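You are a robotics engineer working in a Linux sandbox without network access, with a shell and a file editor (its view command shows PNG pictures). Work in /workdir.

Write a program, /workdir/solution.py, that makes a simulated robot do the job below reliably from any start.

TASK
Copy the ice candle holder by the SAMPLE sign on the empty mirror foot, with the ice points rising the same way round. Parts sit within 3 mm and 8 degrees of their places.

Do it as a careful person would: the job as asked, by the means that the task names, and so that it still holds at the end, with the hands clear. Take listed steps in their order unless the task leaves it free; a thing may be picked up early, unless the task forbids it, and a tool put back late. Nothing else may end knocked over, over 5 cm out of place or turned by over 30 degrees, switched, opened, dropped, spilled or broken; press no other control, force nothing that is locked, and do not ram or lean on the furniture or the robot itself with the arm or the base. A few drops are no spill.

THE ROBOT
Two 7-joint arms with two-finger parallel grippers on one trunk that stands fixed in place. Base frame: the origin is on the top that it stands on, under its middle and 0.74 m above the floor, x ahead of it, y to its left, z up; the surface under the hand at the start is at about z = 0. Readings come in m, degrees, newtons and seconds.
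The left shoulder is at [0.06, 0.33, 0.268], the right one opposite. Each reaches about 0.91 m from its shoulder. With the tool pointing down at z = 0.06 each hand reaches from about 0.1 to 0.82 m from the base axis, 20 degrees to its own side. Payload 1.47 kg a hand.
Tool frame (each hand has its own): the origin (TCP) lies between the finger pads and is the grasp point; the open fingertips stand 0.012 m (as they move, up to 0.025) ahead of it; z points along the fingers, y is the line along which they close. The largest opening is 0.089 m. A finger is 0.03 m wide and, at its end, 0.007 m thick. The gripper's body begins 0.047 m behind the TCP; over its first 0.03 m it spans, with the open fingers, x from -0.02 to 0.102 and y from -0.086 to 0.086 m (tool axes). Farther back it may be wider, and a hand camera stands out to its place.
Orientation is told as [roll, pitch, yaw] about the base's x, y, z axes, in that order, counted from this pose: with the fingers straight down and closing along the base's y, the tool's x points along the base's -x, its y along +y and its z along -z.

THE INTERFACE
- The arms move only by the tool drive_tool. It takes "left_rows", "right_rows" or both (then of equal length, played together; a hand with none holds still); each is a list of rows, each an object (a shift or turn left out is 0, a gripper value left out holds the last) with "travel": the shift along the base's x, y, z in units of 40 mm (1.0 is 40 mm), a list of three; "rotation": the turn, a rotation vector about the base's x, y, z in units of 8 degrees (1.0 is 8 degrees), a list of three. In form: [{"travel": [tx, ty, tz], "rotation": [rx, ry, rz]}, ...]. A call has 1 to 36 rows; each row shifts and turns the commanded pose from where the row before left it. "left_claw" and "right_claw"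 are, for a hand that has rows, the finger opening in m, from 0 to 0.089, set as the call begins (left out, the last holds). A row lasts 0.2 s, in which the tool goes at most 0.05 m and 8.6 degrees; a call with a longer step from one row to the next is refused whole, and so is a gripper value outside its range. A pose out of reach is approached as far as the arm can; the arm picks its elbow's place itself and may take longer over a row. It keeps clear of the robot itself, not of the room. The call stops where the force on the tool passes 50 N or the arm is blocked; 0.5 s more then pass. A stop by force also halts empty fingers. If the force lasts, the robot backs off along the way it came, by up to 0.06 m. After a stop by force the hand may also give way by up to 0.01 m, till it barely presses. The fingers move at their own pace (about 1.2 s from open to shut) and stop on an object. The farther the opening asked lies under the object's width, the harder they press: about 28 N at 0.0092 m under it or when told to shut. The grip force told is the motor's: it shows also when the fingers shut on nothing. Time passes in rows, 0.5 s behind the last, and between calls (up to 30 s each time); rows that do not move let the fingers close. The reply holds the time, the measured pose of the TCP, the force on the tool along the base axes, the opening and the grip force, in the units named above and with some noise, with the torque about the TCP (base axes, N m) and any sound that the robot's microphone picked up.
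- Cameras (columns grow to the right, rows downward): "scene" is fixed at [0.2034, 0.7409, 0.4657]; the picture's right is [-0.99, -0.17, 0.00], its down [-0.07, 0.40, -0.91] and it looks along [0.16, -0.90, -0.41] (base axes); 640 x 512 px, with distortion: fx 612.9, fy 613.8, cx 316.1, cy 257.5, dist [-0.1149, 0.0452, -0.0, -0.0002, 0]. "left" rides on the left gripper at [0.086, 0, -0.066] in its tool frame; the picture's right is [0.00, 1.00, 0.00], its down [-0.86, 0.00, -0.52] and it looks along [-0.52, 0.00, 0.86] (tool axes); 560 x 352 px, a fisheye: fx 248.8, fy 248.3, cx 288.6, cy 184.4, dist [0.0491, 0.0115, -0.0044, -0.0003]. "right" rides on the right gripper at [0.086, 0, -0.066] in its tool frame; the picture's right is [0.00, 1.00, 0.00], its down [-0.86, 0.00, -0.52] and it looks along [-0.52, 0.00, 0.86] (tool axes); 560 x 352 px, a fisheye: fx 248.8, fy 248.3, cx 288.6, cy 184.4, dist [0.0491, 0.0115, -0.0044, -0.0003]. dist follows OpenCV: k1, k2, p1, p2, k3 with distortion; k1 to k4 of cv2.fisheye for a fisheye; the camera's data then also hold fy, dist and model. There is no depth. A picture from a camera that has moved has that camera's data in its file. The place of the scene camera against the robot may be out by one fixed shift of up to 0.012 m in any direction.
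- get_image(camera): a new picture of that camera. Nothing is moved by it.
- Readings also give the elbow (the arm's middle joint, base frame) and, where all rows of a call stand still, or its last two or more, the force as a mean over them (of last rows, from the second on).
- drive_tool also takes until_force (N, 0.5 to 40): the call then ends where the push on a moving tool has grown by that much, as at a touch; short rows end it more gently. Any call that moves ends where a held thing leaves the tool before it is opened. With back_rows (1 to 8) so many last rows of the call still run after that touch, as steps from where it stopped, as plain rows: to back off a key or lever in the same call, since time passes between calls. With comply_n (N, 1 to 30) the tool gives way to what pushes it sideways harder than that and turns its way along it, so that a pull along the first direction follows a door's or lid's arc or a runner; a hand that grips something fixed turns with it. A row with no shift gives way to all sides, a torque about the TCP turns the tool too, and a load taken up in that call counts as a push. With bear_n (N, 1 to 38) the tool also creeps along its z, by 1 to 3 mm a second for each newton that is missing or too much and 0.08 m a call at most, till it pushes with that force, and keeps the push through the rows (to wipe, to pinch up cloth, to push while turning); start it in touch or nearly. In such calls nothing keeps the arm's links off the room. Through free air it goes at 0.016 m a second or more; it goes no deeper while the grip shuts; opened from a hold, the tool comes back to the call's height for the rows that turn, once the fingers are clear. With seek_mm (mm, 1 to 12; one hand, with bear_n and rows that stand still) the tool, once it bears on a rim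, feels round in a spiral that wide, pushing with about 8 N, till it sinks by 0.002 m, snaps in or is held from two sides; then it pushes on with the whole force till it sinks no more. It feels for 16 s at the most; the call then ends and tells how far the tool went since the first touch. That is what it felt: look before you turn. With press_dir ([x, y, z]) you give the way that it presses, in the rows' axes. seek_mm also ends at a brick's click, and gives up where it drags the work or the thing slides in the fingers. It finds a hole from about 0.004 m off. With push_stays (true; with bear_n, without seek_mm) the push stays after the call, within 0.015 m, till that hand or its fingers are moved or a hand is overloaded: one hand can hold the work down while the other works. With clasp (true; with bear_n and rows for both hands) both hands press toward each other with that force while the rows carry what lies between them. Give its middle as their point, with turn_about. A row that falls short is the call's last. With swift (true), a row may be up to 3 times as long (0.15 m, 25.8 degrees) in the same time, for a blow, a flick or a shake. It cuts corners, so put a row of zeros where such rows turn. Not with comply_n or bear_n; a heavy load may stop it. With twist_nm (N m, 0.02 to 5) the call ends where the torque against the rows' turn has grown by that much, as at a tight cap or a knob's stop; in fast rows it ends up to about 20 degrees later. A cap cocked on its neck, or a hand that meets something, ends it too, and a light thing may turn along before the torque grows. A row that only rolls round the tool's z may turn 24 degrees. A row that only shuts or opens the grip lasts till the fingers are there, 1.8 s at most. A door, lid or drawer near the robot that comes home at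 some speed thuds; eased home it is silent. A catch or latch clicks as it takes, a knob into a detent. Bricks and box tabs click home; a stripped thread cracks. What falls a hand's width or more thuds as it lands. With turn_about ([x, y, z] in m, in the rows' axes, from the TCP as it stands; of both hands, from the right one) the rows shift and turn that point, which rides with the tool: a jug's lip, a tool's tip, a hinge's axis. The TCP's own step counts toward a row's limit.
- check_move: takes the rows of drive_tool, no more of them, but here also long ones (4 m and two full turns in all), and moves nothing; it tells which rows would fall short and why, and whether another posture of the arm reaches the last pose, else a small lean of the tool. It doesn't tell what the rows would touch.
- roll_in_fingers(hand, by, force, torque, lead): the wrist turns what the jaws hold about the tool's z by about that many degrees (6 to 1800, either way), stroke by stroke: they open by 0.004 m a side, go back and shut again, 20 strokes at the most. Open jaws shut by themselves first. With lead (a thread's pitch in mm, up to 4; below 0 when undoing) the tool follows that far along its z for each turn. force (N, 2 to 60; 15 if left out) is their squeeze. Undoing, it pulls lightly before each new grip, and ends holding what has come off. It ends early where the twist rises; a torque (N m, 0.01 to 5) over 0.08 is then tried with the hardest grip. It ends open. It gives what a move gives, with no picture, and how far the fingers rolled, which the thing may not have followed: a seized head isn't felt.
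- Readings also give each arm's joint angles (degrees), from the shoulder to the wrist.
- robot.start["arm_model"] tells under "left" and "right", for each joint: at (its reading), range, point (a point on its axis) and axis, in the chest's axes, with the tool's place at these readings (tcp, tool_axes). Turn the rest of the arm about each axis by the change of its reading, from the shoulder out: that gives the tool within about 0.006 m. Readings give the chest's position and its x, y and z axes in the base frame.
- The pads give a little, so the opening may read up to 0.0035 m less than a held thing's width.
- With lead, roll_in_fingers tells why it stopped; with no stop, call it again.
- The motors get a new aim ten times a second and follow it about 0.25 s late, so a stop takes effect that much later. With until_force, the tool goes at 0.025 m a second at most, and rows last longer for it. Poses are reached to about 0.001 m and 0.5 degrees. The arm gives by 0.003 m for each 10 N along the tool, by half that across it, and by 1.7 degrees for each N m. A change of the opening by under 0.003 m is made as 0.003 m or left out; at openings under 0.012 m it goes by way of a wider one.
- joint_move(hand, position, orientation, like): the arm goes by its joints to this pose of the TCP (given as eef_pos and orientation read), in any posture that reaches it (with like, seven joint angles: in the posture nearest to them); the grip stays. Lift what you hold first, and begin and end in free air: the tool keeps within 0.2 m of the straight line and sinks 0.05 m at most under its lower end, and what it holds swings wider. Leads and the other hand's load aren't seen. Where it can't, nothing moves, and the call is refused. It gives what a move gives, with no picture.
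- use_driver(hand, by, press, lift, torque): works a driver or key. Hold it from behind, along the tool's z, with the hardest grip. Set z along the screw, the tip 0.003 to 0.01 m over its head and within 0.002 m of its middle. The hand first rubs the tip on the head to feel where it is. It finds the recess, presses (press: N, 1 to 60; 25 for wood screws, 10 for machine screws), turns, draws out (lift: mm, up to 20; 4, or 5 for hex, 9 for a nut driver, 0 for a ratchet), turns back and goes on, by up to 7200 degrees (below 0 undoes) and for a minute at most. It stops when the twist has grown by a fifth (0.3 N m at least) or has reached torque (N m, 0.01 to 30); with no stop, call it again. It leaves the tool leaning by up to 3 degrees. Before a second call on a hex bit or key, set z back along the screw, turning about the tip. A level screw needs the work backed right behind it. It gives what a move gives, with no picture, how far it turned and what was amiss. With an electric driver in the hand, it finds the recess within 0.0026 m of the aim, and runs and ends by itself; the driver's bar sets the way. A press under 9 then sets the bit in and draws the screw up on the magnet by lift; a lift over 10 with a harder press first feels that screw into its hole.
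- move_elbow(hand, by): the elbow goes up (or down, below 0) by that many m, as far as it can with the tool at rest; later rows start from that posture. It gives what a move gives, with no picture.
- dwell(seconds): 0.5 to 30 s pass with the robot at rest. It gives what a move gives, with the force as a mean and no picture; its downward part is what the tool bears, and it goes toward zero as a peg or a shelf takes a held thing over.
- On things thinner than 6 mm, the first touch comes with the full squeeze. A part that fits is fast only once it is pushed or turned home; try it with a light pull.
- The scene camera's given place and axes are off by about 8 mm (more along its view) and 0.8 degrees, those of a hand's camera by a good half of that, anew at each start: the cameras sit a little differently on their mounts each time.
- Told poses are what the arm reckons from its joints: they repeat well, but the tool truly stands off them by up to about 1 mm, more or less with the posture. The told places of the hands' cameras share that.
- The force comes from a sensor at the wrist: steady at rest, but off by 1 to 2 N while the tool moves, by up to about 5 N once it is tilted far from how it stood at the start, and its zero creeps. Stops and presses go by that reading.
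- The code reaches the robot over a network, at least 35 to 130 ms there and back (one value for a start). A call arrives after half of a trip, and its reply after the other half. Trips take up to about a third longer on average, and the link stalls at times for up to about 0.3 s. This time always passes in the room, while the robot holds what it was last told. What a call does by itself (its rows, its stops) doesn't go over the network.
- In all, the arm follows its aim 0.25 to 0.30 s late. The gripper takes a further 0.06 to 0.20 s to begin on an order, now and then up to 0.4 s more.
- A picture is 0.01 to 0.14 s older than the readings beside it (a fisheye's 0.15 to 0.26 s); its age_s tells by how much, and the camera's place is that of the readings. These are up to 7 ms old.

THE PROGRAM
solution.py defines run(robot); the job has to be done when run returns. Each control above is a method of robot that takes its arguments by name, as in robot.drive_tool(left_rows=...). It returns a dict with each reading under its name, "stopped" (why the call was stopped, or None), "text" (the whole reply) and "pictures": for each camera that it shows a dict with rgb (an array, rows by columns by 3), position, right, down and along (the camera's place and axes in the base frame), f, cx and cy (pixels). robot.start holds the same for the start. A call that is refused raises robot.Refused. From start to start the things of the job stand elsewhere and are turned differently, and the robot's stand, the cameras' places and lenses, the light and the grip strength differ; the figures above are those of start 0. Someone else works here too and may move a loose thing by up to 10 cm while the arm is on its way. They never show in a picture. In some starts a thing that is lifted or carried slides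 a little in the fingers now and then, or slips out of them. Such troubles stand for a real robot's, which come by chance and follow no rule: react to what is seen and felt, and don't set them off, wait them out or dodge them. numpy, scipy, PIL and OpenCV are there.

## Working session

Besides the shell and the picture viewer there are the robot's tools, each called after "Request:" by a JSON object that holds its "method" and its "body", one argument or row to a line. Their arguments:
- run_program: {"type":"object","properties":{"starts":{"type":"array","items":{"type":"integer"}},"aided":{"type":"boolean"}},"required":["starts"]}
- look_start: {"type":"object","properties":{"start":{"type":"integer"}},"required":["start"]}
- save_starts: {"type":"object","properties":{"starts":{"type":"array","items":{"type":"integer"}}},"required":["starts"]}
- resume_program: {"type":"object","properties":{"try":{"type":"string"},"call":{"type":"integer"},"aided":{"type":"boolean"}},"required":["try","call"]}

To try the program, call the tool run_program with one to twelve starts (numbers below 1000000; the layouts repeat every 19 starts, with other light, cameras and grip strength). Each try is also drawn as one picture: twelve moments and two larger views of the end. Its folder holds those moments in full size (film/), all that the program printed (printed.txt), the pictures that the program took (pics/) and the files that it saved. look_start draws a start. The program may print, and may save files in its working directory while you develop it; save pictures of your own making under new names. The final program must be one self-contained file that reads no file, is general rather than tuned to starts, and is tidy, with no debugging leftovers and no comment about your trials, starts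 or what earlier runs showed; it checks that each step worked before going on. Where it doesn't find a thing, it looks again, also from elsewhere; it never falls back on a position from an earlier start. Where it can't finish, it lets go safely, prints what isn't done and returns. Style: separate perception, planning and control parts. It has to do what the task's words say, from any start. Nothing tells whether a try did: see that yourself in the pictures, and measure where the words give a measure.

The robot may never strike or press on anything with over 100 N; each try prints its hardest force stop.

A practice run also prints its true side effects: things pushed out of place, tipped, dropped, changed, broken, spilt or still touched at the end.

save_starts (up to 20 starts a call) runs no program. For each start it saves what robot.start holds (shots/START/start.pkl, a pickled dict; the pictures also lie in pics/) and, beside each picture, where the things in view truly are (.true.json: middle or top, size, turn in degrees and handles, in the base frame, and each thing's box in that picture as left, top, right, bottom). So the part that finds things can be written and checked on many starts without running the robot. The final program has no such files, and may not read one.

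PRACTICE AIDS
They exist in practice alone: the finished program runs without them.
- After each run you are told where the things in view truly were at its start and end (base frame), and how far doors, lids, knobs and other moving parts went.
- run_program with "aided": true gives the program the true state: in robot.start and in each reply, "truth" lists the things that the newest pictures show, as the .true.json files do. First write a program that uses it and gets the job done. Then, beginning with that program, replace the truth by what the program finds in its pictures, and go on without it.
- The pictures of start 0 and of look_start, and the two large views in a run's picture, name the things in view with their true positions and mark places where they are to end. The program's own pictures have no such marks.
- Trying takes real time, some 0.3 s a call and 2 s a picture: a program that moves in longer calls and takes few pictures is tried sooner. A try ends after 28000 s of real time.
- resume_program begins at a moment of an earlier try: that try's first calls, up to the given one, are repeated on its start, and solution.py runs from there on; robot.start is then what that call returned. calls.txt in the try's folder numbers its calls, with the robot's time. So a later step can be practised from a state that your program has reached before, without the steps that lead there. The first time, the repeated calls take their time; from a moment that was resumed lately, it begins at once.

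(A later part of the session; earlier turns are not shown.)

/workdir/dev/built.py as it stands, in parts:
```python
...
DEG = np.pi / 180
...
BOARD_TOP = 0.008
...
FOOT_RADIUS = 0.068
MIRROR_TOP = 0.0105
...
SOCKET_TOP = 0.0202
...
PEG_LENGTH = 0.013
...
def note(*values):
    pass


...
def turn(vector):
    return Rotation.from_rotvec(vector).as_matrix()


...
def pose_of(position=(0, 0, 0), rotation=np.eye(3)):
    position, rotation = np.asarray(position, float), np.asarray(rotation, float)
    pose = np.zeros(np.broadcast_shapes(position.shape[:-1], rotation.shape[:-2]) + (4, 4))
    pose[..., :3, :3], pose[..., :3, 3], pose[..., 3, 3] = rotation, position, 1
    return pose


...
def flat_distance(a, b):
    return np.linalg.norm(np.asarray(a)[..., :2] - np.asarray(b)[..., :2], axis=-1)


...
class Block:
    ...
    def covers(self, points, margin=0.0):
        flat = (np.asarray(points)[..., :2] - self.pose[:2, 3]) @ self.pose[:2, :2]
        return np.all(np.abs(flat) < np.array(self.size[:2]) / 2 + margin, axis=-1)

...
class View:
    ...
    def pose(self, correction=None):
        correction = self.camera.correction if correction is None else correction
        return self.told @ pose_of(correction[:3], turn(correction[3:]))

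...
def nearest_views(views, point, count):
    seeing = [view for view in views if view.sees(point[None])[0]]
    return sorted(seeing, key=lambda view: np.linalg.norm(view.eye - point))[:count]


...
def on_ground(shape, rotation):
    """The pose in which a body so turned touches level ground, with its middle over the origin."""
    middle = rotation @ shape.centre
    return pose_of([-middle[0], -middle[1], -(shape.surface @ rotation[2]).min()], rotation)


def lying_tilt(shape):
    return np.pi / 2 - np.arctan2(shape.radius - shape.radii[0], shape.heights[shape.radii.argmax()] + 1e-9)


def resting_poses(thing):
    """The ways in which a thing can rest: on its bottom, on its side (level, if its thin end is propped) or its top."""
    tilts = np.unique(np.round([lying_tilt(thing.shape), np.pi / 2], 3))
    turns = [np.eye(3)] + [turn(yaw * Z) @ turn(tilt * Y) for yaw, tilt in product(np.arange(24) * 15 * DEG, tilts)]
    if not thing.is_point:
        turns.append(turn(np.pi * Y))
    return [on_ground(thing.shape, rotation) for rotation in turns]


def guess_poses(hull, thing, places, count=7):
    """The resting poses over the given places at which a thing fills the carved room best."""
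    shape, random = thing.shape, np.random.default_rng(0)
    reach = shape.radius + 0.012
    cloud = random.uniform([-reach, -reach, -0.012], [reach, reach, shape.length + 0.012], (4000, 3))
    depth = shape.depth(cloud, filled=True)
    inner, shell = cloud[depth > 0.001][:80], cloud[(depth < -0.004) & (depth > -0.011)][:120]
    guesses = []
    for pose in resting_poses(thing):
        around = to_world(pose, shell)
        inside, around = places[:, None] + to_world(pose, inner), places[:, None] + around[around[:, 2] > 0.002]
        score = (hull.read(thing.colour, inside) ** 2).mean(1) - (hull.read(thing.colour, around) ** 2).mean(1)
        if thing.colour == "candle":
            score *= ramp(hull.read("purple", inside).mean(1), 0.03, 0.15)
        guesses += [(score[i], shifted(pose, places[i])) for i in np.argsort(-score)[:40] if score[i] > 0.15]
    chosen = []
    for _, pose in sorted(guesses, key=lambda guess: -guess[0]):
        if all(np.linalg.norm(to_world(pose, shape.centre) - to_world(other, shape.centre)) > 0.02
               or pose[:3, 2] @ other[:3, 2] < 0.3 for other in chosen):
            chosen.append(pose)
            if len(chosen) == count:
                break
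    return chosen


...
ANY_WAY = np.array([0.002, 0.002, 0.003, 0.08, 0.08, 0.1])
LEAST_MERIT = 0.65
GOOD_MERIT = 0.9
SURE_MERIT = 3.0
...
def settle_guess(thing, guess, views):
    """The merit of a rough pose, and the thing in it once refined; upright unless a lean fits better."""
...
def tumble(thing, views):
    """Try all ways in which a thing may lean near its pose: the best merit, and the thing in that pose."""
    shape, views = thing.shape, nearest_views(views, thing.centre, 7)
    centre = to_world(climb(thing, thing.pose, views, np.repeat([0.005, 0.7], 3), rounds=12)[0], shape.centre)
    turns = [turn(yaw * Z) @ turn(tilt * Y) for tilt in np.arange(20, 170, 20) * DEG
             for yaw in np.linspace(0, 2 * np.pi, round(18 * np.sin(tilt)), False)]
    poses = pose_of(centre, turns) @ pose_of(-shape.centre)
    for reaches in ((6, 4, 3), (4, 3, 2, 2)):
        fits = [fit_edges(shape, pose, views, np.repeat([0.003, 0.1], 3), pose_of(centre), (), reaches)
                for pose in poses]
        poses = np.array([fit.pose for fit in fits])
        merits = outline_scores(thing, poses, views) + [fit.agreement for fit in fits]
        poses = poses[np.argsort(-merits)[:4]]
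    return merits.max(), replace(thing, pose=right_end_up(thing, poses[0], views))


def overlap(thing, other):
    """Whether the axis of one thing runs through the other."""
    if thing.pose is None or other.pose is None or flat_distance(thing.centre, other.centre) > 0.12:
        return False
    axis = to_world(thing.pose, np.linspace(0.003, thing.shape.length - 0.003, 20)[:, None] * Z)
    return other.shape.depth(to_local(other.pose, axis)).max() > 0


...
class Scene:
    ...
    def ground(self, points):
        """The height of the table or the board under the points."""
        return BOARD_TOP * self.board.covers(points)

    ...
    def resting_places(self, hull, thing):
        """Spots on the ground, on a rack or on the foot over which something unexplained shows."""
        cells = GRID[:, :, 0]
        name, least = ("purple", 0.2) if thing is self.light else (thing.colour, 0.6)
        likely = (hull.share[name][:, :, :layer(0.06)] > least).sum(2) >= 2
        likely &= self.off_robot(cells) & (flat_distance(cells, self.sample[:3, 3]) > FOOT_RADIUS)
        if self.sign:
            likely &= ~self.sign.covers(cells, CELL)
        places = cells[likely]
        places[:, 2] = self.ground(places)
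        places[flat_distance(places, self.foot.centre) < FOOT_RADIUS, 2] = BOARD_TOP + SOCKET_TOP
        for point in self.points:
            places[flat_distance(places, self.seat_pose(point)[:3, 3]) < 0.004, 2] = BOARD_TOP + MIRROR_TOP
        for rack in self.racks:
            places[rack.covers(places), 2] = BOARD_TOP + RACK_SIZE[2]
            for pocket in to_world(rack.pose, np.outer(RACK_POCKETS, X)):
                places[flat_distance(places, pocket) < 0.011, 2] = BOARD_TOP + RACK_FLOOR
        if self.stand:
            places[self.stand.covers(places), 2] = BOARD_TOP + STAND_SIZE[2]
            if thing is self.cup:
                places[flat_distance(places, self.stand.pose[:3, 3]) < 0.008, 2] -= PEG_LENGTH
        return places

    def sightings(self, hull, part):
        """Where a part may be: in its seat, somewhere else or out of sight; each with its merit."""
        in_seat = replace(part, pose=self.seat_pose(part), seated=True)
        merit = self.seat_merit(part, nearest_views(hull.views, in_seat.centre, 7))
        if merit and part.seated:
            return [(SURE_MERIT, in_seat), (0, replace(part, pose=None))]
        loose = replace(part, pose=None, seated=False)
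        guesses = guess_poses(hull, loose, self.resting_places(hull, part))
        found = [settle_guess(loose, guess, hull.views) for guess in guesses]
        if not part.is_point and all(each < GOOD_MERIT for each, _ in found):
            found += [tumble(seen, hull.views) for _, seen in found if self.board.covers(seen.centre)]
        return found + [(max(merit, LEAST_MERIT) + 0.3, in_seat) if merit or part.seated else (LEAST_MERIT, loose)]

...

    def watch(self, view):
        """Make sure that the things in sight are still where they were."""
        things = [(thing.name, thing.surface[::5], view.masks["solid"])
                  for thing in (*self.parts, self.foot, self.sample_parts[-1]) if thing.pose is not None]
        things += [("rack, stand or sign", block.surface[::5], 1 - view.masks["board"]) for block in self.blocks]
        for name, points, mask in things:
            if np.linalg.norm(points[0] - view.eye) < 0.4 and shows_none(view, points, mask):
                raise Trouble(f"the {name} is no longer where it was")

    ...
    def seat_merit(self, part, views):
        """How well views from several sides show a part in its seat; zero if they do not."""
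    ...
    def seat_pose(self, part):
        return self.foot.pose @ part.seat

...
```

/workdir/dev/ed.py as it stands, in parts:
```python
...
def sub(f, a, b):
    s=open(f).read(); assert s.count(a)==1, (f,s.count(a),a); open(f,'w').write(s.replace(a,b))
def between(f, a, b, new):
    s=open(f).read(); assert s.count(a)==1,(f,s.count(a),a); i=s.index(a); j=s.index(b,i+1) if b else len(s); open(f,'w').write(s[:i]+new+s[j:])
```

```bash
cd /workdir && cat src/40_control.py src/50_job.py
```

```text
# ======================================================================================
# Control
# ======================================================================================

def rows_along(poses):
    return [{"travel": ((b - a)[:3, 3] / 0.04).tolist(),
             "rotation": (turn_vector(b[:3, :3] @ a[:3, :3].T) / (8 * DEG)).tolist()}
            for a, b in zip(poses, poses[1:])]


class Arm:
    """One arm with its gripper and its camera."""

    def __init__(self, robot, readings, hand):
        self.robot, self.readings, self.hand = robot, readings, hand
        shoulder = np.add(robot.start["chest position"], robot.start["arm_model"][hand]["point"][0])
        self.reach = Reach(shoulder, SIDE[hand])
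        self.camera = Camera()
        self.rest = self.reach.tool([SIDE[hand] * 28 * DEG, 0.36, 0.33, np.pi, 0, 0, 0])
        self.aim, self.aim_readings = self.tool, 1

    def reading(self, name):
        return np.asarray(self.readings[f"{self.hand}_{name}"], float)

    @property
    def tool(self):
        turned = Rotation.from_euler("xyz", self.reading("orientation"), degrees=True)
        return pose_of(self.reading("eef_pos"), turned.as_matrix() @ TOOL_DOWN)

    @property
    def opening(self):
        return float(self.reading("grip_width"))

    def is_at(self, pose, distance=0.002, angle=1.2 * DEG):
        error = inverse(pose) @ self.tool
        return np.linalg.norm(error[:3, 3]) < distance and np.linalg.norm(turn_vector(error[:3, :3])) < angle

    def track(self, aim, stopped):
        """Rows count from the commanded pose, round which the tool comes to rest: average the readings."""
        self.aim_readings = min(self.aim_readings + 1, 5) if self.is_at(aim) and not stopped else 1
        error = inverse(aim) @ self.tool
        self.aim = nudged(aim, np.r_[error[:3, 3], turn_vector(error[:3, :3])] / self.aim_readings, aim)

    def path(self, waypoints, stride, sweep):
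        return self.reach.path(self.aim, self.reading("joint angles")[6] * DEG, waypoints, stride, sweep)

    def play(self, rows, opening=None, **options):
        """Play rows; returns whether they were stopped."""
        if opening is not None:
            options[f"{self.hand}_claw"] = float(np.clip(opening, 0, WIDEST))
        for first in range(0, len(rows), 36):
            try:
                reply = self.robot.drive_tool(**{f"{self.hand}_rows": rows[first:first + 36]}, **options)
            except self.robot.Refused as refusal:
                raise Trouble(f"a move was refused ({refusal})") from None
            self.readings.update(reply)
            if reply["stopped"]:
                note("stopped", reply["stopped"][:110] * ("as much as was asked" not in reply["stopped"]), self.reading("wrist_force"), self.reading("wrist_torque"))
                return True
        return False

    def drive(self, waypoints, stride, sweep, **options):
        stopped = self.play(rows_along(self.path(waypoints, stride, sweep)) + [{}] * 2, **options)
        self.track(waypoints[-1], stopped)
        return stopped

    def can_follow(self, waypoints):
        poses = self.path(waypoints, 0.12, 35 * DEG)
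        if not all(in_work_area(pose) for pose in poses[1:]):
            note("check area")
            return False
        rows = rows_along(poses)
        try:
            text = self.robot.check_move(**{f"{self.hand}_rows": rows})["text"]
            if "fall short" in text:
                note("check", self.hand, len(rows), text[:130])
            return "fall short" not in text
        except self.robot.Refused as refusal:
            note("check refused", str(refusal))
            return False

    def move(self, *waypoints, stride=0.045, opening=None):
        """Go through the waypoints and come to rest; returns whether the last one was reached."""
        stopped = self.drive(waypoints, stride, 8 * DEG, opening=opening)
        if not stopped and not self.is_at(waypoints[-1]):
            note("short", (self.tool - waypoints[-1])[:3, 3] * 1000, self.reading("wrist_force"), self.readings["text"][:200])
            stopped = self.drive(waypoints[-1:], stride, 8 * DEG)
            note("moved again", (self.tool - waypoints[-1])[:3, 3] * 1000, self.reading("joint angles"), self.reading("wrist_force"), self.readings["text"][:200])
        return not stopped and self.is_at(waypoints[-1], 0.005, 2.5 * DEG)

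    def go(self, *waypoints, **options):
        if not self.move(*waypoints, **options):
            raise Trouble(f"the {self.hand} arm was stopped on its way")

    def feel(self, target, stride, force):
        """Go to a pose unless the hand or its load touches something; returns whether it did."""
        return self.drive([target], stride, 2 * DEG, until_force=force)

    def set_opening(self, opening):
        self.play([{}] * 3, opening)
        for _ in range(4):
            before = self.opening
            self.play([{}])
            if abs(self.opening - before) < 0.0005:
                break

    def look(self):
        picture = self.robot.get_image(camera=self.hand)["pictures"][self.hand]
        return View(picture, self.camera, self.tool, self.opening)

    def rise(self):
        target = raised(self.aim, self.opening)
        if not self.is_at(target, 0.003):
            self.move(target, stride=0.02)

    def push(self, plan):
        self.go(plan.way()[0], opening=0)
        self.go(shifted(plan.start, 0.03 * Z), stride=0.02)
        if self.feel(plan.start, 0.003, 3):
            self.move(shifted(self.aim, 0.001 * Z))
        self.feel(shifted(self.aim, plan.shift), 0.003, 5)
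        note("pushed", (self.tool - plan.start)[:3, 3] * 1000, plan.shift * 1000, plan.start[:3, 3] * 1000, split_turn(plan.start)[0] / DEG, self.reading("wrist_force"))
        self.move(shifted(self.aim, -0.002 * unit(plan.shift)))
        self.rise()

    def raise_elbow(self):
        """Bring the elbow back over the line from shoulder to hand, from which it drifts in long moves."""
        outward = unit((to_world(self.aim, -WRIST_BACK * Z) - self.reach.column) * [1, 1, 0])
        if abs((self.reading("elbow") - self.reach.column) @ np.cross(Z, outward)) > 0.08:
            note("elbow", self.hand, self.reading("elbow"), self.reading("joint angles"))
            with suppress(self.robot.Refused):
                self.readings.update(self.robot.move_elbow(hand=self.hand, by=0.2))
            note("elbow now", self.reading("elbow"), self.reading("joint angles"), (self.tool - self.aim)[:3, 3] * 1000)
            self.track(self.aim, True)

    def park(self):
        if not self.is_at(self.rest, 0.02, 10 * DEG):
            self.rise()
            self.move(self.rest)
            self.raise_elbow()


class Handling:
    """Carries out one transfer, and checks each step by sight and touch."""

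    def __init__(self, arm, scene, transfer):
        self.arm, self.scene, self.transfer, self.part = arm, scene, transfer, transfer.part
        self.gripped = None

    @property
    def grasp(self):
        return self.transfer.grasp

    @property
    def holding(self):
        return self.gripped is not None and self.arm.opening > self.gripped - 0.005

    @property
    def load(self):
        return replace(self.part, pose=self.arm.aim @ inverse(self.grasp.pose))

    def perform(self):
        self.approach()
        self.take()
        if self.transfer.purpose == SEAT:
            self.insert()
        else:
            self.set_down()

    def has_room(self, tool, opening):
        return Room(self.scene, self.part).clearance(tool, opening) > -0.001

    def relocate(self, views):
        views[-1].discount_mirror(self.scene.foot.pose)
        self.scene.watch(views[-1])
        self.part.pose = self.transfer.origin = locate_closely(self.part, views, self.scene.others(self.part))

    def hover(self):
        """The tool's pose with the fingertips just above the part."""
        tool = self.part.pose @ self.grasp.pose
        tips = to_world(tool, fingertip_corners(self.grasp.opening))
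        return shifted(tool, (self.part.surface[:, 2].max() + 0.006 - tips[:, 2].min()) * Z)

    def approach(self):
        """Bring the open hand over the part, looking at it from two sides on the way."""
        arm, way = self.arm, self.transfer.way_there()
        lookout = next((pose for pose in side_views(self.part.centre, way[-1]) if arm.can_follow([pose, *way])), way[0])
        arm.go(lookout, opening=WIDEST)
        views = [arm.look()]
        self.relocate(views)
        arm.go(self.transfer.way_there()[0], opening=self.grasp.opening)
        arm.go(self.hover(), stride=0.02)
        self.relocate(views + [arm.look()])
        if not self.has_room(shifted(self.part.pose @ self.grasp.pose, 0.002 * Z), self.grasp.opening):
            raise Trouble(f"there is no room for the fingers at the {self.part.name}")

    def close_on(self, pose):
        """Bring the open fingers round the part, taken to be in this pose, and close them."""
        arm, tool = self.arm, pose @ self.grasp.pose
        if arm.feel(tool, 0.004, 4) and not arm.is_at(tool, 0.004, 2 * DEG):
            raise Trouble(f"the fingers met something at the {self.part.name}")
        held = inverse(arm.tool) @ pose
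        self.grasp.pose = inverse(pose_of(held[:3, 3] * [1, 0, 1], self.grasp.pose[:3, :3].T))
        arm.set_opening(self.grasp.width - 0.011)
        note("grip", arm.opening, self.grasp.width, (arm.tool - tool)[:3, 3] * 1000, arm.reading("wrist_force"))

    def square_up(self):
        """A point that is not gripped flat keeps the fingers apart: grip anew, turned one way or else the other."""
        twist = SIXTH / 2 - np.arccos(min(self.arm.opening / (2 * POINT_RADIUS), 1))
        for way in (1, -1):
            if self.arm.opening > POINT_WIDTH + 0.0007:
                self.arm.set_opening(self.grasp.opening)
                self.close_on(self.part.pose @ upright((0, 0, 0), way * twist))

    def take(self):
        arm = self.arm
        arm.go(self.hover(), stride=0.01)
        self.close_on(self.part.pose)
        if self.part.is_point and is_upright(self.part):
            self.square_up()
        if not -0.0045 < arm.opening - self.grasp.width < 0.004:
            arm.set_opening(self.grasp.opening)
            raise Trouble(f"the fingers did not close on the {self.part.name}")
        self.gripped, self.part.pose = arm.opening, None

    def check_hold(self):
        if not self.holding:
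            raise Trouble(f"the {self.part.name} slipped out of the fingers")

    def bring(self, target, stride):
        """Move with the part and make sure that it came along."""
        arrived = self.arm.move(target, stride=stride)
        self.check_hold()
        if not arrived:
            raise Trouble(f"the arm was stopped with the {self.part.name}")

    def over_goal(self, height):
        return shifted(self.transfer.goal @ self.grasp.pose, height * Z)

    def find_load(self, view):
        self.grasp.pose = inverse(locate_in_hand(self.part, inverse(self.grasp.pose), view))
        view.held = (self.part.name, inverse(self.grasp.pose))

    def find_goal(self):
        """Look where the goal is. Only the cup and the tea light show well enough before the mirror to be found too."""
        view, scene, transfer = self.arm.look(), self.scene, self.transfer
        if not self.part.is_point:
            self.find_load(view)
        if transfer.purpose == SEAT:
            on_foot = inverse(scene.foot.pose) @ transfer.goal
            scene.follow_foot([view], [self.load])
            transfer.goal = scene.foot.pose @ on_foot
        else:
            scene.watch(view)

    def carry(self):
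        """Lift the part, see before bare ground how it sits in the fingers, and take it over its goal."""
        arm, transfer = self.arm, self.transfer
        self.bring(transfer.lifted(self.load.pose), 0.015)
        way = transfer.way_on()[1:]
        stages = showing_poses(Room(self.scene, self.part), arm.reach, way[0], transfer.load)
        self.bring(next((pose for pose in stages if arm.can_follow([pose, *way])), way[0]), 0.03)
        self.find_load(arm.look())
        if not self.has_room(self.over_goal(0.005), self.grasp.width + RELEASE_GAP):
            raise Trouble(f"the {self.part.name} has turned too far in the fingers")
        self.bring(transfer.lifted(transfer.goal), 0.03)

    def come_down(self, height):
        """Bring the part to a height over its goal; returns whether it got there without a touch."""
        self.carry()
        self.find_goal()
        touched = self.arm.feel(self.over_goal(height), 0.005, 5)
        self.check_hold()
        if not touched:
            self.find_goal()
        return not touched

    def lower(self, offset, force, stride=0.001):
        """Lower the part till it touches; returns how far it then is above its goal."""
        self.arm.feel(shifted(self.over_goal(-0.003), offset), stride, force)
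        self.check_hold()
        note("down", (self.arm.tool - self.over_goal(0))[:3, 3] @ turn(split_turn(self.arm.aim)[0] * Z) * 1000)
        return (self.arm.tool - self.over_goal(0))[2, 3]

    def feel_in(self, tries):
        """Lower the part into its seat; where it lands on the rim, try a little beside."""
        depth, touches = self.part.seat_depth, []
        for _ in range(tries):
            offset = next_try(touches, self.arm.aim)
            self.arm.feel(shifted(self.over_goal(depth + 0.004), offset), 0.003, 4)
            height = self.lower(offset, 6)
            if 0.003 < height < (depth - 0.001 if self.part.is_point else depth / 2):
                height = self.lower(offset, 8)
            if height < depth / 2:
                return True
            if height > depth + 0.003:
                break
            touches.append((offset, height))
            self.bring(shifted(self.arm.aim, max(depth + 0.004 - height, 0.002) * Z), 0.005)
        return False

    def is_home(self):
        """Whether the part is in its seat; the cup and the tea light could also come down beside it."""
        if self.part.is_point:
            return True
        self.find_load(self.arm.look())
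        error = inverse(self.transfer.goal) @ self.load.pose
        note("home?", error[:3, 3] * 1000, tilt_of(error) / DEG)
        return np.all(np.abs(error[:3, 3]) < (0.005, 0.005, 0.007)) and tilt_of(error) < 8 * DEG

    def insert(self):
        """Seat the part; if it does not go in, begin again from above and search more widely."""
        for tries in (3, 7, 14):
            if self.come_down(self.part.seat_depth + 0.010) and self.feel_in(tries) and self.is_home():
                break
        else:
            raise Trouble(f"the {self.part.name} does not go into its seat")
        self.part.seated = True
        view = self.let_go()
        self.scene.follow_foot([view])
        self.scene.watch(view)

    def set_down(self):
        if not any(self.come_down(0.008) and self.lower(np.zeros(3), 3) < 0.006 for _ in range(3)):
            raise Trouble(f"the {self.part.name} met something on its way down")
        self.scene.watch(self.let_go())

    def divert(self, goal):
        """Take the part to another goal and lower it there till it rests."""
        self.transfer = replace(self.transfer, origin=self.load.pose, goal=goal, purpose=STAND)
        for pose in self.transfer.way_on()[:2]:
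            self.bring(pose, 0.02)
        self.lower(np.zeros(3), 3, stride=0.004)

    def let_go(self):
        self.arm.set_opening(self.arm.opening + RELEASE_GAP)
        self.gripped, self.part.pose = None, self.transfer.goal
        self.arm.rise()
        return self.arm.look()


# ======================================================================================
# The job
# ======================================================================================

MOST_ATTEMPTS = 12
MOST_SURVEYS = 24


class Job:
    def __init__(self, robot):
        readings = dict(robot.start)
        self.arms = {hand: Arm(robot, readings, hand) for hand in HANDS}
        self.reaches = {hand: arm.reach for hand, arm in self.arms.items()}
        self.scene = scene = Scene([np.zeros(3)] + [reach.column for reach in self.reaches.values()])
        # The two tallest points come last, as they would be in the way of the hand.
        self.order = (*scene.points[:4], scene.cup, scene.light, *scene.points[4:])
        self.hand, self.surveys = "left", 0
        self.attempts, self.used = Counter(), Counter()

    def take_turn(self, hand):
        self.arms[OTHER[hand]].park()
        self.hand = hand
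        self.arms[hand].raise_elbow()
        return self.arms[hand]

    def survey(self):
        self.surveys += 1
        views = []
        for hand in (self.hand, OTHER[self.hand]):
            arm, own = self.take_turn(hand), []
            arm.rise()
            for pose in survey_poses(SIDE[hand], self.surveys - 1):
                arm.move(pose, opening=WIDEST)
                own.append(arm.look())
                arm.raise_elbow()
            arm.camera.learn_tints(own)
            views += own
        self.scene.update(views)
        for part in self.scene.parts + [self.scene.foot]: note("found", part)

    def first_reachable(self, plans, way):
        """The cheapest plan whose way the arm can follow; those like one that was tried before cost more."""
        options, misses = [(plan, plan.likeness()) for plan in plans], Counter()
        for _ in range(min(len(options), 40)):
            costs = [plan.cost + 0.15 * (plan.hand != self.hand)
                     + sum(0.5 * misses[key] + self.used[key] for key in keys) for plan, keys in options]
            plan, keys = options.pop(np.argmin(costs))
            if self.take_turn(plan.hand).can_follow(way(plan)):
                self.used.update(keys)
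                return plan
            misses.update(keys)
        return None

    def transfer_for(self, part, barred=None):
        room = Room(self.scene, part)
        grasps = find_grasps(part, room)
        for purposes in purposes_for(self.scene, part):
            transfers = [transfer for purpose in purposes if purpose != barred
                         for transfer in plan_transfers(room, part, grasps, purpose, self.reaches)]
            transfer = self.first_reachable(transfers, Transfer.way)
            note("plan", part.name, transfer.purpose if transfer else purposes, len(transfers), transfer)
            if transfer:
                return transfer
        return None

    def push_for(self, part):
        return self.first_reachable(plan_pushes(Room(self.scene, part), part, self.reaches), Push.way)

    def choose(self, part):
        """A transfer toward the part's seat, or else a push that frees it; a neighbour may have to go first."""
        for plan_for, find_ways in ((self.transfer_for, find_grasps), (self.push_for, find_pushes)):
            if plan := plan_for(part):
                return plan
            for other in blockers(self.scene, part, find_ways):
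                if plan := self.transfer_for(other, barred=SEAT):
                    return plan
        raise Trouble(f"neither hand can take the {part.name}")

    def put_aside(self, handling):
        """Free the hand: set its load down on a free spot, or where it came from, or straight below."""
        arm, load, room = handling.arm, handling.load, Room(self.scene, handling.part)
        transfers = plan_transfers(room, load, [handling.grasp], STAND, {arm.hand: arm.reach})
        aside = self.first_reachable(transfers, Transfer.way_on)
        note("aside", aside)
        goals = [handling.transfer.origin, shifted(load.pose, -load.surface[:, 2].min() * Z)]
        for goal in [aside.goal, *goals] if aside else goals:
            with suppress(Trouble):
                handling.divert(goal)
                break
        handling.let_go()

    def advance(self, part):
        self.attempts[part] += 1
        if part.pose is None:
            raise Trouble(f"the {part.name} is not in sight")
        plan = self.choose(part)
        if isinstance(plan, Push):
            self.arms[plan.hand].push(plan)
            self.survey()
            return
        handling = Handling(self.arms[plan.hand], self.scene, plan)
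        try:
            handling.perform()
        except Trouble as trouble:
            note("TROUBLE", str(trouble))
            if handling.holding:
                self.put_aside(handling)
            raise

    def next_part(self):
        """The first part that is still to be seated; a point that has failed often waits for the others."""
        scene = self.scene
        waiting = [part for part in self.order if not part.seated and self.attempts[part] < MOST_ATTEMPTS
                   and (part is not scene.light or scene.cup.seated)]
        return min(waiting, key=lambda part: part.is_point and self.attempts[part] >= MOST_ATTEMPTS / 2, default=None)

    def inspect(self):
        """Look at the holder from three sides and make sure that the parts are in their seats."""
        arm, scene, views = self.take_turn(self.hand), self.scene, []
        for pose in inspection_poses(scene.foot.centre, arm.reach):
            arm.move(pose, opening=WIDEST)
            views.append(arm.look())
        scene.follow_foot(views)
        for view in views:
            view.discount_mirror(scene.foot.pose)
        astray = [part for part in scene.seated if not scene.seat_merit(part, views)]
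        for part in astray:
            part.pose, part.seated = None, False
        if astray:
            raise Trouble(f"the {astray[0].name} does not show in its seat")

    def build(self):
        """Seat part after part; after any setback, look at the whole table anew."""
        while self.surveys < MOST_SURVEYS:
            try:
                self.survey()
                while part := self.next_part():
                    self.advance(part)
                self.inspect()
                break
            except Trouble as trouble:
                print(f"Setback: {trouble}.")

    def finish(self):
        for hand in (self.hand, OTHER[self.hand]):
            with suppress(Trouble):
                self.arms[hand].park()
        missing = [part.name for part in self.scene.parts if not part.seated]
        print(f"Not done. Not in place: {', '.join(missing)}." if missing else "The candle holder is built.")


def run(robot):
    job = Job(robot)
    job.build()
    job.finish()
```

```bash
cd /workdir && cat dev/debug_tail.py dev/mk.sh dev/ed.py dev/sv.py dev/so.py dev/x3.py dev/x4.py dev/x5.py dev/t34.py; ls; ls dev
```

```text
# ---- development hooks ----
import pickle, time, traceback
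_LOG = {"views": [], "truth": {}, "job": None, "t0": time.time()}
def _true(part):
    for t in _LOG["truth"].values():
        if part.is_point and "ice point" in t["name"] and abs(t["size"][2] - part.shape.length) < .002: return t
        if not part.is_point and part.name in t["name"]: return t
def _fmt(v):
    if isinstance(v, Thing):
        t = _true(v)
        if v.pose is None: return v.name + " nowhere"
        return f"{v.name[:9]} at {_fmt(v.centre*1000)} tilt {tilt_of(v.pose)/DEG:.1f}" + (f" | err {_fmt((v.centre - t['centre'])*1000)} true tilt {t['tilt']}" + (f" yawerr {wrap(yaw_of(v.pose)/DEG - t['yaw'], 60):.0f}" if v.is_point and t['tilt'] < 10 else "") if t else "")
    if isinstance(v, Transfer):
        w = v.way_there() + v.way_on(); d = lambda p: f"{_fmt(p[:3,3]*1000)} yaw {split_turn(p)[0]/DEG:.0f} lean {_fmt(split_turn(p)[1][:2]/DEG)}"
        return f"{v.hand} {v.purpose} cost {v.cost:.2f} open {v.grasp.opening:.3f} len {held_length(v.part.shape, v.grasp.pose, v.grasp.width):.3f} pick {d(w[1])} place {d(w[-1])}"
    if isinstance(v, np.ndarray): return "[" + " ".join(("%.2f" if abs(x) < 1 else "%.1f") % x for x in v.ravel()) + "]"
    if isinstance(v, (float, np.floating)): return "%.4g" % v
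    return str(v)
_print = print
_LOG["said"] = []
def print(*values, **k):
    _LOG["said"].append(" ".join(map(str, values))); note("PRINT", *values)
def note(*values):
    if values[0] == "option" or values[0] == "seated?" and not values[1].seated and values[2] < 0.33: return
    _print("%5.0f v%d" % (_LOG["job"].arms["left"].readings["clock"], len(_LOG["views"]) - 1), *map(_fmt, values), flush=True, file=_LOG.setdefault("file", None) or _LOG.__setitem__("file", open("notes.txt", "w")) or _LOG["file"])
class _Spy:
    def __init__(self, robot): self._r = robot
    def __getattr__(self, name):
        f = getattr(self._r, name)
        if name not in ("get_image", "drive_tool", "dwell", "joint_move"): return f
        def call(**k):
            r = f(**k)
            for t in r.get("truth") or []: _LOG["truth"][t["name"], tuple(t.get("size", ()))] = t
            if name == "get_image": _LOG["pic"] = dict(r["pictures"][k["camera"]], cam=k["camera"])
            for line in r["text"].split("\n"):
                if "sound" in line or "heard" in line: note("SOUND", line)
            return r
        return call
_look = Arm.look
def _spy_look(self):
    v = _look(self); sc = _LOG["job"].scene
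    rec = dict(pic=_LOG["pic"], tool=v.tool, opening=v.opening, truth=list(_LOG["truth"].values()), foot=sc.foot.pose,
               parts={p.name: (p.pose, p.seated) for p in sc.parts}, clock=self.readings["clock"], view=v, corr=self.camera.correction.copy(), nominal=_LOG.get("nominal"))
    _LOG["views"].append(rec)
    for old in _LOG["views"][:-3]:
        if "view" in old: old["held"] = getattr(old.pop("view"), "held", None)
    return v
Arm.look = _spy_look
_take = Handling.take
def _spy_take(self):
    _take(self); _LOG["nominal"] = (self.part.name, inverse(self.grasp.pose))
Handling.take = _spy_take
_init = Job.__init__
def _spy_init(self, robot):
    _init(self, robot); _LOG["job"] = self
Job.__init__ = _spy_init
_run = run
def run(robot):
    try: _run(_Spy(robot))
    except Exception: print("CRASH", traceback.format_exc())
    job = _LOG["job"]
    for old in _LOG["views"]:
        if "view" in old: old["held"] = getattr(old.pop("view"), "held", None)
    sc = job.scene
    pickle.dump(dict(views=_LOG["views"], cams={h: vars(a.camera) for h, a in job.arms.items()}, sample=sc.sample, seats={p.name: p.seat for p in sc.parts},
                     blocks={k: b and (b.pose, b.size) for k, b in [("board", sc.board), ("stand", sc.stand), ("sign", sc.sign)] + list(enumerate(sc.racks))}), open("log.pkl", "wb"))
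    _print("real %.0f s, %d pictures" % (time.time() - _LOG["t0"], len(_LOG["views"])), " | ".join(_LOG["said"])[-700:])
cd /workdir; cat src/[0-9]*.py > dev/built.py; cat src/[0-9]*.py dev/debug_tail.py $1 > solution.py; python3 -c "import solution"
M='/workdir/src/10_models.py'; P='/workdir/src/20_perception.py'; L='/workdir/src/30_planning.py'; C='/workdir/src/40_control.py'; J='/workdir/src/50_job.py'; D='/workdir/dev/debug_tail.py'
def sub(f, a, b):
    s=open(f).read(); assert s.count(a)==1, (f,s.count(a),a); open(f,'w').write(s.replace(a,b))
def between(f, a, b, new):
    s=open(f).read(); assert s.count(a)==1,(f,s.count(a),a); i=s.index(a); j=s.index(b,i+1) if b else len(s); open(f,'w').write(s[:i]+new+s[j:])
# survey regression: sv.py [runs...]
from lg import *
import built, os
from multiprocessing import Pool
def surveys(run):
    ends=[int(l.split()[1][1:]) for l in open((glob.glob(f'/workdir/runs/{run}/notes.txt')+[f'/workdir/runs/{run}/printed.txt'])[0]) if ' survey foot' in l]
    return [(run,e) for e in ends]
def load(run,e):
    if run.startswith('sv'):
        views,_=pickle.load(open(f'/tmp/{run}.pkl','rb')); return views,Scene(COLS),truth(int(run[2:]))
    L=Log(run); views=[]; cams={h:Camera() for h in HANDS}
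    for i in range(e-13,e+1):
        r=L.R[i]; views.append(View(r['pic'],cams[r['pic']['cam']],r['tool'],r['opening']))
    for c in cams.values(): c.learn_tints([v for v in views if v.camera is c])
    return views,(Scene(COLS) if e==13 else L.scene(e)),(L.R[e]['truth'] or (truth(int(run.split('start')[1])) if e==13 else None))
def one(job):
    out=[]; built.note=lambda *a: out.append(a)
    views,sc,T=load(*job); t=time.time(); s=f'{job} '
    try: sc.update(views)
    except Trouble as e: return s+'TROUBLE '+str(e)
    worst=0
    for p in sc.parts+[sc.foot]:
        if p.pose is None: s+=f'\n   MISSING {p.name}'; continue
        try: tr,e=terr(p,T)
        except Exception: continue
        if np.abs(e).max()>3 or abs(tilt_of(p.pose)/DEG-tr['tilt'])>6: s+=f'\n   BAD {p.name} {e} tilt {tilt_of(p.pose)/DEG:.0f} true {tr["tilt"]}'
        worst=max(worst,np.abs(e).max())
    opts=[]
    for a in out:
        if a[0]=='option':
            try: tr,e=terr(a[1],T); opts.append((a[1].name[:9],np.abs(e).max()<5 and abs(tilt_of(a[1].pose)/DEG-tr['tilt'])<15,a[2],a[3],tr['tilt'],job,a[1].pose))
            except Exception: pass
    pickle.dump(opts,open(f'/tmp/opt_{job[0]}_{job[1]}.pkl','wb'))
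    return s+f' worst {worst:.1f} blocks {len(sc.blocks)} {time.time()-t:.0f}s'
if __name__=='__main__':
    jobs=[]
    for a in sys.argv[1:]:
        a,*k=a.split(':'); js=[(a,0)] if a.startswith('sv') else surveys(a)
        jobs+=[js[int(i)] for i in k] if k else js
    with Pool(2) as p:
        for r in p.imap(one,jobs): print(r,flush=True)
import glob,pickle,numpy as np
O=sum((pickle.load(open(f,'rb')) for f in glob.glob('/tmp/opt_*.pkl')),[])
for n in sorted({o[0] for o in O}):
    best={}
    for o in O:
        if o[0]==n and o[1] and o[2]+o[3]>sum(best.get(o[5],(0,))): best[o[5]]=o[2:4]
    g=np.array(list(best.values())); b=np.array([o[2:4] for o in O if o[0]==n and not o[1]]).reshape(-1,2)
    print(n,'true',len(g),'outline %.2f-%.2f'%(g[:,0].min(),g[:,0].max()),'agree %.2f-%.2f'%(g[:,1].min(),g[:,1].max()),'sum %.2f'%g.sum(1).min(),'| false',len(b),np.round(b[np.argsort(-b.sum(1))[:3]],2).tolist())


# forced drops
_DROPS = {"plan": None, "n": 0}
_bring = Handling.bring
def _drop_bring(self, target, stride):
    job = _LOG["job"]
    if _DROPS["plan"] is None:
        rng = _DROPS["rng"] = np.random.default_rng(int(abs(job.scene.foot.pose[0, 3]) * 1e7))
        _DROPS["plan"] = [job.order[i].name for i in (rng.choice([1, 2, 3]), 4, 5, rng.choice([6, 7]))]
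    rng = _DROPS["rng"]
    if stride == 0.03 and self.part.name in _DROPS["plan"] and self.transfer.purpose == SEAT:
        last = flat_distance(target[:3, 3], self.over_goal(0)[:3, 3]) < 0.002
        if last or rng.random() < 0.5:
            _DROPS["plan"].remove(self.part.name)
            path = self.arm.path([target], 0.02, 8 * DEG); k = int(rng.uniform(0.1, 1.1) * len(path))
            self.arm.move(path[min(k, len(path) - 1)], stride=0.03)
            note("FORCED DROP", self.load, flat_distance(self.load.centre, job.scene.foot.centre))
            w = self.arm.opening; self.arm.set_opening(w + 0.008); self.arm.set_opening(w - 0.011)
            self.check_hold()
    _bring(self, target, stride)
Handling.bring = _drop_bring


# stop once the first loose part that was not upright is seated
_next = Job.next_part
def _short_next(self):
    if "odd" not in _LOG: _LOG["odd"] = [p for p in self.order if p.pose is None or not is_upright(p)]
    return None if all(p.seated for p in _LOG["odd"]) or self.surveys > 6 else _next(self)
Job.next_part = _short_next


# only look
def _only_survey(self):
    for _ in range(3):
        with suppress(Trouble): self.survey()
    self.arms[self.hand].look()
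Job.build = _only_survey
from lg import *
reaches={h:Reach(np.array([0.06,0.33*SIDE[h],0.268]),SIDE[h]) for h in HANDS}
def d(p): return f"{np.round(p[:3,3]*1000)} yaw {split_turn(p)[0]/DEG:.0f} lean {np.round(split_turn(p)[1][:2]/DEG)}"
def show(sc,p):
    room=Room(sc,p); t0=time.time(); g=find_grasps(p,room); print('  grasps',len(g),'%.1fs'%(time.time()-t0),'blockers',([b.name for b in blockers(sc,p,find_grasps)],[b.name for b in blockers(sc,p,find_pushes)]) if not g else '')
    for ps in purposes_for(sc,p):
        for pu in ps:
            t0=time.time(); T=plan_transfers(room,p,g,pu,reaches); print('  ',pu,len(T),'%.1fs'%(time.time()-t0))
            for t in sorted(T,key=lambda t:t.cost)[:1]: print('     ',t.hand,round(t.cost,2),t.grasp.opening,held_length(p.shape,t.grasp.pose,t.grasp.width),d(t.origin@t.grasp.pose),'->',d(t.goal@t.grasp.pose),round(tilt_of(t.goal)/DEG))
    if is_lying(p):
        t0=time.time(); D=plan_pushes(room,p,reaches); print('   drags',len(D),'%.1fs'%(time.time()-t0))
        for t in sorted(D,key=lambda t:t.cost)[:1]: print('     ',t.hand,round(t.cost,2),d(t.start),t.shift*1000)
if __name__=='__main__':
  for a in sys.argv[1:]:
    run,i,k=a.split(':'); L=Log(run); i=int(i); sc=L.scene(i+1); p=sc.parts[int(k)]
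    print(a,p.name,p.centre*1000,p.pose[:3,2]); show(sc,p)
backup
dev
pics
runs
shots
solution.py
src
start0
v
base.py
built.py
core0.py
data.py
debug_tail.py
ed.py
lg.py
lib.py
mk.sh
mont.py
p.sh
pk.sh
so.py
sv.py
t1.py
t10.py
t11.py
t12.py
t13.py
t14.py
t15.py
t16.py
t17.py
t18.py
t19.py
t2.py
t20.py
t21.py
t22.py
t23.py
t24.py
t25.py
t25b.py
t26.py
t27.py
t28.py
t29.py
t3.py
t30.py
t31.py
t32.py
t33.py
t34.py
t35.py
t36.py
t37.py
t38.py
t39.py
t4.py
t40.py
t41.py
t42.py
t43.py
t44.py
t45.py
t46.py
t5.py
t6.py
t7.py
t8.py
t9.py
x1.py
x2.py
x3.py
x4.py
x5.py
```

```bash
cd /workdir/dev && cat lg.py; export OMP_NUM_THREADS=1; sh mk.sh; cd /workdir/dev; time python3 sv.py 022_start63 023_start64 024_start71 025_start74
```

```text
from lib import *
np.set_printoptions(suppress=True,linewidth=200,precision=2)
class Log:
    def __init__(s,d):
        s.d=pickle.load(open(glob.glob(f'/workdir/runs/{d}/log.pkl')[0],'rb')); s.cams={}; s.R=s.d['views']; s.c={}
        for h in HANDS: s.cams[h]=Camera(); vars(s.cams[h]).update(s.d['cams'][h])
    def __getitem__(s,i):
        if i not in s.c:
            r=s.R[i]; import copy; cam=copy.copy(s.cams[r['pic']['cam']]); cam.correction=r.get('corr',cam.correction); cam.mounts=[]; s.c[i]=View(r['pic'],cam,r['tool'],r['opening'])
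        return s.c[i]
    def scene(s,i):
        sc=Scene(COLS); r=s.R[i]; b={k:v and Block(*v) for k,v in s.d['blocks'].items()}
        sc.board,sc.stand,sc.sign=b['board'],b['stand'],b['sign']; sc.racks=[b[k] for k in (0,1) if k in b]
        sc.foot.pose=r['foot']; sc.sample=s.d['sample']
        for p in sc.parts: p.pose,p.seated=r['parts'][p.name]; p.seat=s.d['seats'][p.name]
        sc.sample_parts=[Thing("sample",p.shape,p.colour,sc.sample@p.seat) for p in sc.parts]+[Thing("sample",sc.foot.shape,"clear",sc.sample)]
        return sc
if __name__=='__main__':
    L=Log(sys.argv[1]); ims=[]
    for i in map(int,sys.argv[2:]):
        sc=L.scene(i); th=[(p.shape,p.pose) for p in sc.parts+[sc.foot] if p.pose is not None]
        h=L.R[i].get('held')
        if h: th.append(([p for p in sc.parts if p.name==h[0]][0].shape,L[i].tool@h[1]))
        ims.append(draw(L[i],th,scale=2))
    mont(ims,'/workdir/v/a.png',2,0.75)
('022_start63', 13) 
   BAD tea light [ 1.3  9.1 -3.1] tilt 165 true 130 worst 9.1 blocks 4 18s
('022_start63', 27) 
   BAD tea light [ 6.1  8.2 -1.9] tilt 167 true 130 worst 8.2 blocks 4 9s
('022_start63', 41) 
   BAD tea light [ 6.4  6.6 -2.5] tilt 166 true 130 worst 6.6 blocks 4 8s
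('023_start64', 13) 
   MISSING candle cup worst 0.9 blocks 4 43s
('023_start64', 27) 
   MISSING candle cup worst 0.7 blocks 4 39s
('023_start64', 41) 
   MISSING candle cup worst 0.6 blocks 4 39s
('024_start71', 13) 
   MISSING 90 mm clear ice point
   BAD 102 mm teal ice point [-0.3  3.6 10. ] tilt 0 true 9 worst 10.0 blocks 4 57s
('024_start71', 27) 
   BAD 90 mm clear ice point [ -3.   -0.3 -17. ] tilt 105 true 48
   BAD 102 mm teal ice point [-0.3  3.2 10. ] tilt 0 true 9 worst 17.0 blocks 4 8s
('024_start71', 41) 
   MISSING 90 mm clear ice point
   BAD 102 mm teal ice point [ 0.   5.5 -0.9] tilt 0 true 9 worst 5.5 blocks 4 9s
('025_start74', 13) 
   BAD 66 mm clear ice point [ 0.3 -0.7  9.1] tilt 0 true 0 worst 9.1 blocks 4 14s
('025_start74', 27) 
   BAD 66 mm clear ice point [ 0.  -0.2  9.1] tilt 0 true 0 worst 9.1 blocks 4 13s
('025_start74', 41) 
   MISSING 66 mm clear ice point worst 1.0 blocks 4 11s
real	2m22.973s
user	4m28.410s
sys	0m5.780s
```

```bash
cd /workdir/dev && export OMP_NUM_THREADS=1; cat > /tmp/e1.py <<'EOF'
from ed import *
between(P, "def resting_poses(thing):", "def guess_poses(", '''def resting_tilts(thing):
    """A thing rests on its bottom, on its side (level, if its thin end is propped) or on its top."""
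    shape = thing.shape
    toppled = np.pi - np.arctan2(shape.length - shape.bands[0][1], shape.radius)
    return np.unique(np.round([0, lying_tilt(shape), np.pi / 2, 0 if thing.is_point else toppled], 4))


def all_turns(tilts, most):
    """Rotations with these tilts toward all sides, evenly spread; for a level tilt there are the most."""
    return [turn(yaw * Z) @ turn(tilt * Y) for tilt in tilts
            for yaw in np.linspace(0, 2 * np.pi, max(round(most * np.sin(tilt)), 1), False)]


''')
sub(P, '''def guess_poses(hull, thing, places, count=7):
    """The resting poses over the given places at which a thing fills the carved room best."""''',
'''def guess_poses(hull, thing, places, tilts, count=7):
    """The poses with these tilts over the given places in which a thing fills the carved room best."""''')
sub(P, '''    for pose in resting_poses(thing):
''', '''    for pose in (on_ground(shape, rotation) for rotation in all_turns(tilts, 24)):
''')
sub(P, '''    turns = [turn(yaw * Z) @ turn(tilt * Y) for tilt in np.arange(20, 170, 20) * DEG
             for yaw in np.linspace(0, 2 * np.pi, round(18 * np.sin(tilt)), False)]
    poses = pose_of(centre, turns) @ pose_of(-shape.centre)
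''', '''    poses = pose_of(centre, all_turns(LEANS, 18)) @ pose_of(-shape.centre)
''')
sub(P, '''LEAST_MERIT = 0.65
''', '''LEANS = np.arange(20, 170, 20) * DEG
LEAST_MERIT = 0.65
''')
sub(P, '''        places[flat_distance(places, self.foot.centre) < FOOT_RADIUS, 2] = BOARD_TOP + SOCKET_TOP
        for point in self.points:
            places[flat_distance(places, self.seat_pose(point)[:3, 3]) < 0.004, 2] = BOARD_TOP + MIRROR_TOP
''', '''        on_foot = flat_distance(places, self.foot.centre) < FOOT_RADIUS
        places[on_foot, 2] = BOARD_TOP + MIRROR_TOP
''')
sub(P, '''                places[flat_distance(places, self.stand.pose[:3, 3]) < 0.008, 2] -= PEG_LENGTH
        return places
''', '''                places[flat_distance(places, self.stand.pose[:3, 3]) < 0.008, 2] -= PEG_LENGTH
        return np.vstack([places, places[on_foot] + (SOCKET_TOP - MIRROR_TOP) * Z])
''')
between(P, "    def sightings(self, hull, part):", "    def watch(self, view):", '''    def loose_sightings(self, hull, part, tilts):
        loose = replace(part, seated=False)
        guesses = guess_poses(hull, loose, self.resting_places(hull, part), tilts)
        return [settle_guess(loose, guess, hull.views) for guess in guesses]

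    def sightings(self, hull, part):
        """Where a part may be: in its seat, resting somewhere else or out of sight; each with its merit."""
        in_seat, unseen = replace(part, pose=self.seat_pose(part), seated=True), replace(part, pose=None, seated=False)
        merit = self.seat_merit(part, nearest_views(hull.views, in_seat.centre, 7))
        if merit and part.seated:
            return [(SURE_MERIT, in_seat), (0, unseen)]
        found = self.loose_sightings(hull, part, resting_tilts(part))
        return found + [(max(merit, LEAST_MERIT) + 0.3, in_seat) if merit or part.seated else (LEAST_MERIT, unseen)]

    def leaning_sightings(self, hull, part, sightings):
        """Where a part may be that does not rest on level ground."""
        if part.is_point:
            return self.loose_sightings(hull, part, LEANS)
        return [tumble(seen, hull.views) for _, seen in sightings[:-1] if self.board.covers(seen.centre)]

    def best_set(self, sightings):
        """Of all sets with one sighting of each part in which no two overlap, the one of most merit."""
        sets = [[]]
        for options in sightings:
            sets = [chosen + [(merit, seen)] for chosen in sets for merit, seen in options
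                    if not any(overlap(seen, other) for other in [each for _, each in chosen] + self.sample_parts)]
            sets = sorted(sets, key=lambda chosen: -sum(merit for merit, _ in chosen))[:60]
        return sets[0]

    def find_parts(self, hull):
        sightings = [self.sightings(hull, part) for part in self.parts]
        for part, options, (merit, _) in zip(self.parts, sightings, self.best_set(sightings)):
            note("first pass", part.name, merit)
            if merit < GOOD_MERIT:
                options += self.leaning_sightings(hull, part, options)
        for part, (_, seen) in zip(self.parts, self.best_set(sightings)):
            part.pose, part.seated = seen.pose, seen.seated

''')
EOF
PYTHONPATH=. python3 /tmp/e1.py && sh mk.sh && cd /workdir/dev && rm -f /tmp/opt_*; time python3 sv.py 022_start63 023_start64 024_start71 025_start74; python3 so.py
```

```text
('022_start63', 13) 
   BAD tea light [-2.9  9.7  0.8] tilt 143 true 130 worst 9.7 blocks 4 15s
('022_start63', 27)  worst 1.4 blocks 4 10s
('022_start63', 41)  worst 1.9 blocks 4 9s
('023_start64', 13) 
   MISSING candle cup worst 0.9 blocks 4 37s
('023_start64', 27) 
   MISSING candle cup worst 0.7 blocks 4 34s
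('023_start64', 41) 
   MISSING candle cup worst 0.6 blocks 4 29s
('024_start71', 13) 
   BAD 90 mm clear ice point [ 0.8 -7.6 -5.5] tilt 132 true 48 worst 7.6 blocks 4 15s
('024_start71', 27) 
   BAD 90 mm clear ice point [ 0.6 -7.9 -6. ] tilt 132 true 48 worst 7.9 blocks 4 10s
('024_start71', 41) 
   BAD 90 mm clear ice point [ 0.5 -7.5 -5.9] tilt 133 true 48 worst 7.5 blocks 4 10s
('025_start74', 13) 
   BAD 66 mm clear ice point [3.8 2.4 2.2] tilt 14 true 0 worst 3.8 blocks 4 16s
('025_start74', 27) 
   BAD 66 mm clear ice point [ 1.2 -2.   0.6] tilt 7 true 0 worst 2.0 blocks 4 15s
('025_start74', 41) 
   MISSING 66 mm clear ice point worst 1.0 blocks 4 13s
102 mm te true 12 outline 0.74-0.92 agree 0.47-0.57 sum 1.24 | false 71 [[0.54, 0.39], [0.44, 0.43], [0.5, 0.36]]
42 mm cle true 1 outline 0.82-0.82 agree 0.31-0.31 sum 1.13 | false 27 [[0.78, 0.38], [0.75, 0.4], [0.54, 0.25]]
54 mm tea true 2 outline 0.89-0.92 agree 0.47-0.50 sum 1.36 | false 26 [[0.67, 0.48], [0.71, 0.41], [0.6, 0.33]]
66 mm cle true 2 outline 0.57-0.59 agree 0.22-0.27 sum 0.81 | false 61 [[0.47, 0.46], [0.44, 0.47], [0.61, 0.3]]
78 mm tea true 4 outline 0.91-0.97 agree 0.53-0.59 sum 1.47 | false 38 [[0.67, 0.43], [0.52, 0.44], [0.59, 0.38]]
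90 mm cle true 12 outline 0.54-0.87 agree 0.31-0.55 sum 1.05 | false 93 [[0.76, 0.56], [0.72, 0.55], [0.72, 0.54]]
candle cu true 3 outline 0.60-0.68 agree 0.56-0.58 sum 1.18 | false 53 [[0.26, 0.24], [0.35, 0.15], [0.24, 0.24]]
tea light true 8 outline 0.73-0.84 agree 0.71-0.80 sum 1.49 | false 58 [[0.74, 0.45], [0.69, 0.49], [0.68, 0.47]]
real	1m52.469s
user	3m30.680s
sys	0m5.483s
```

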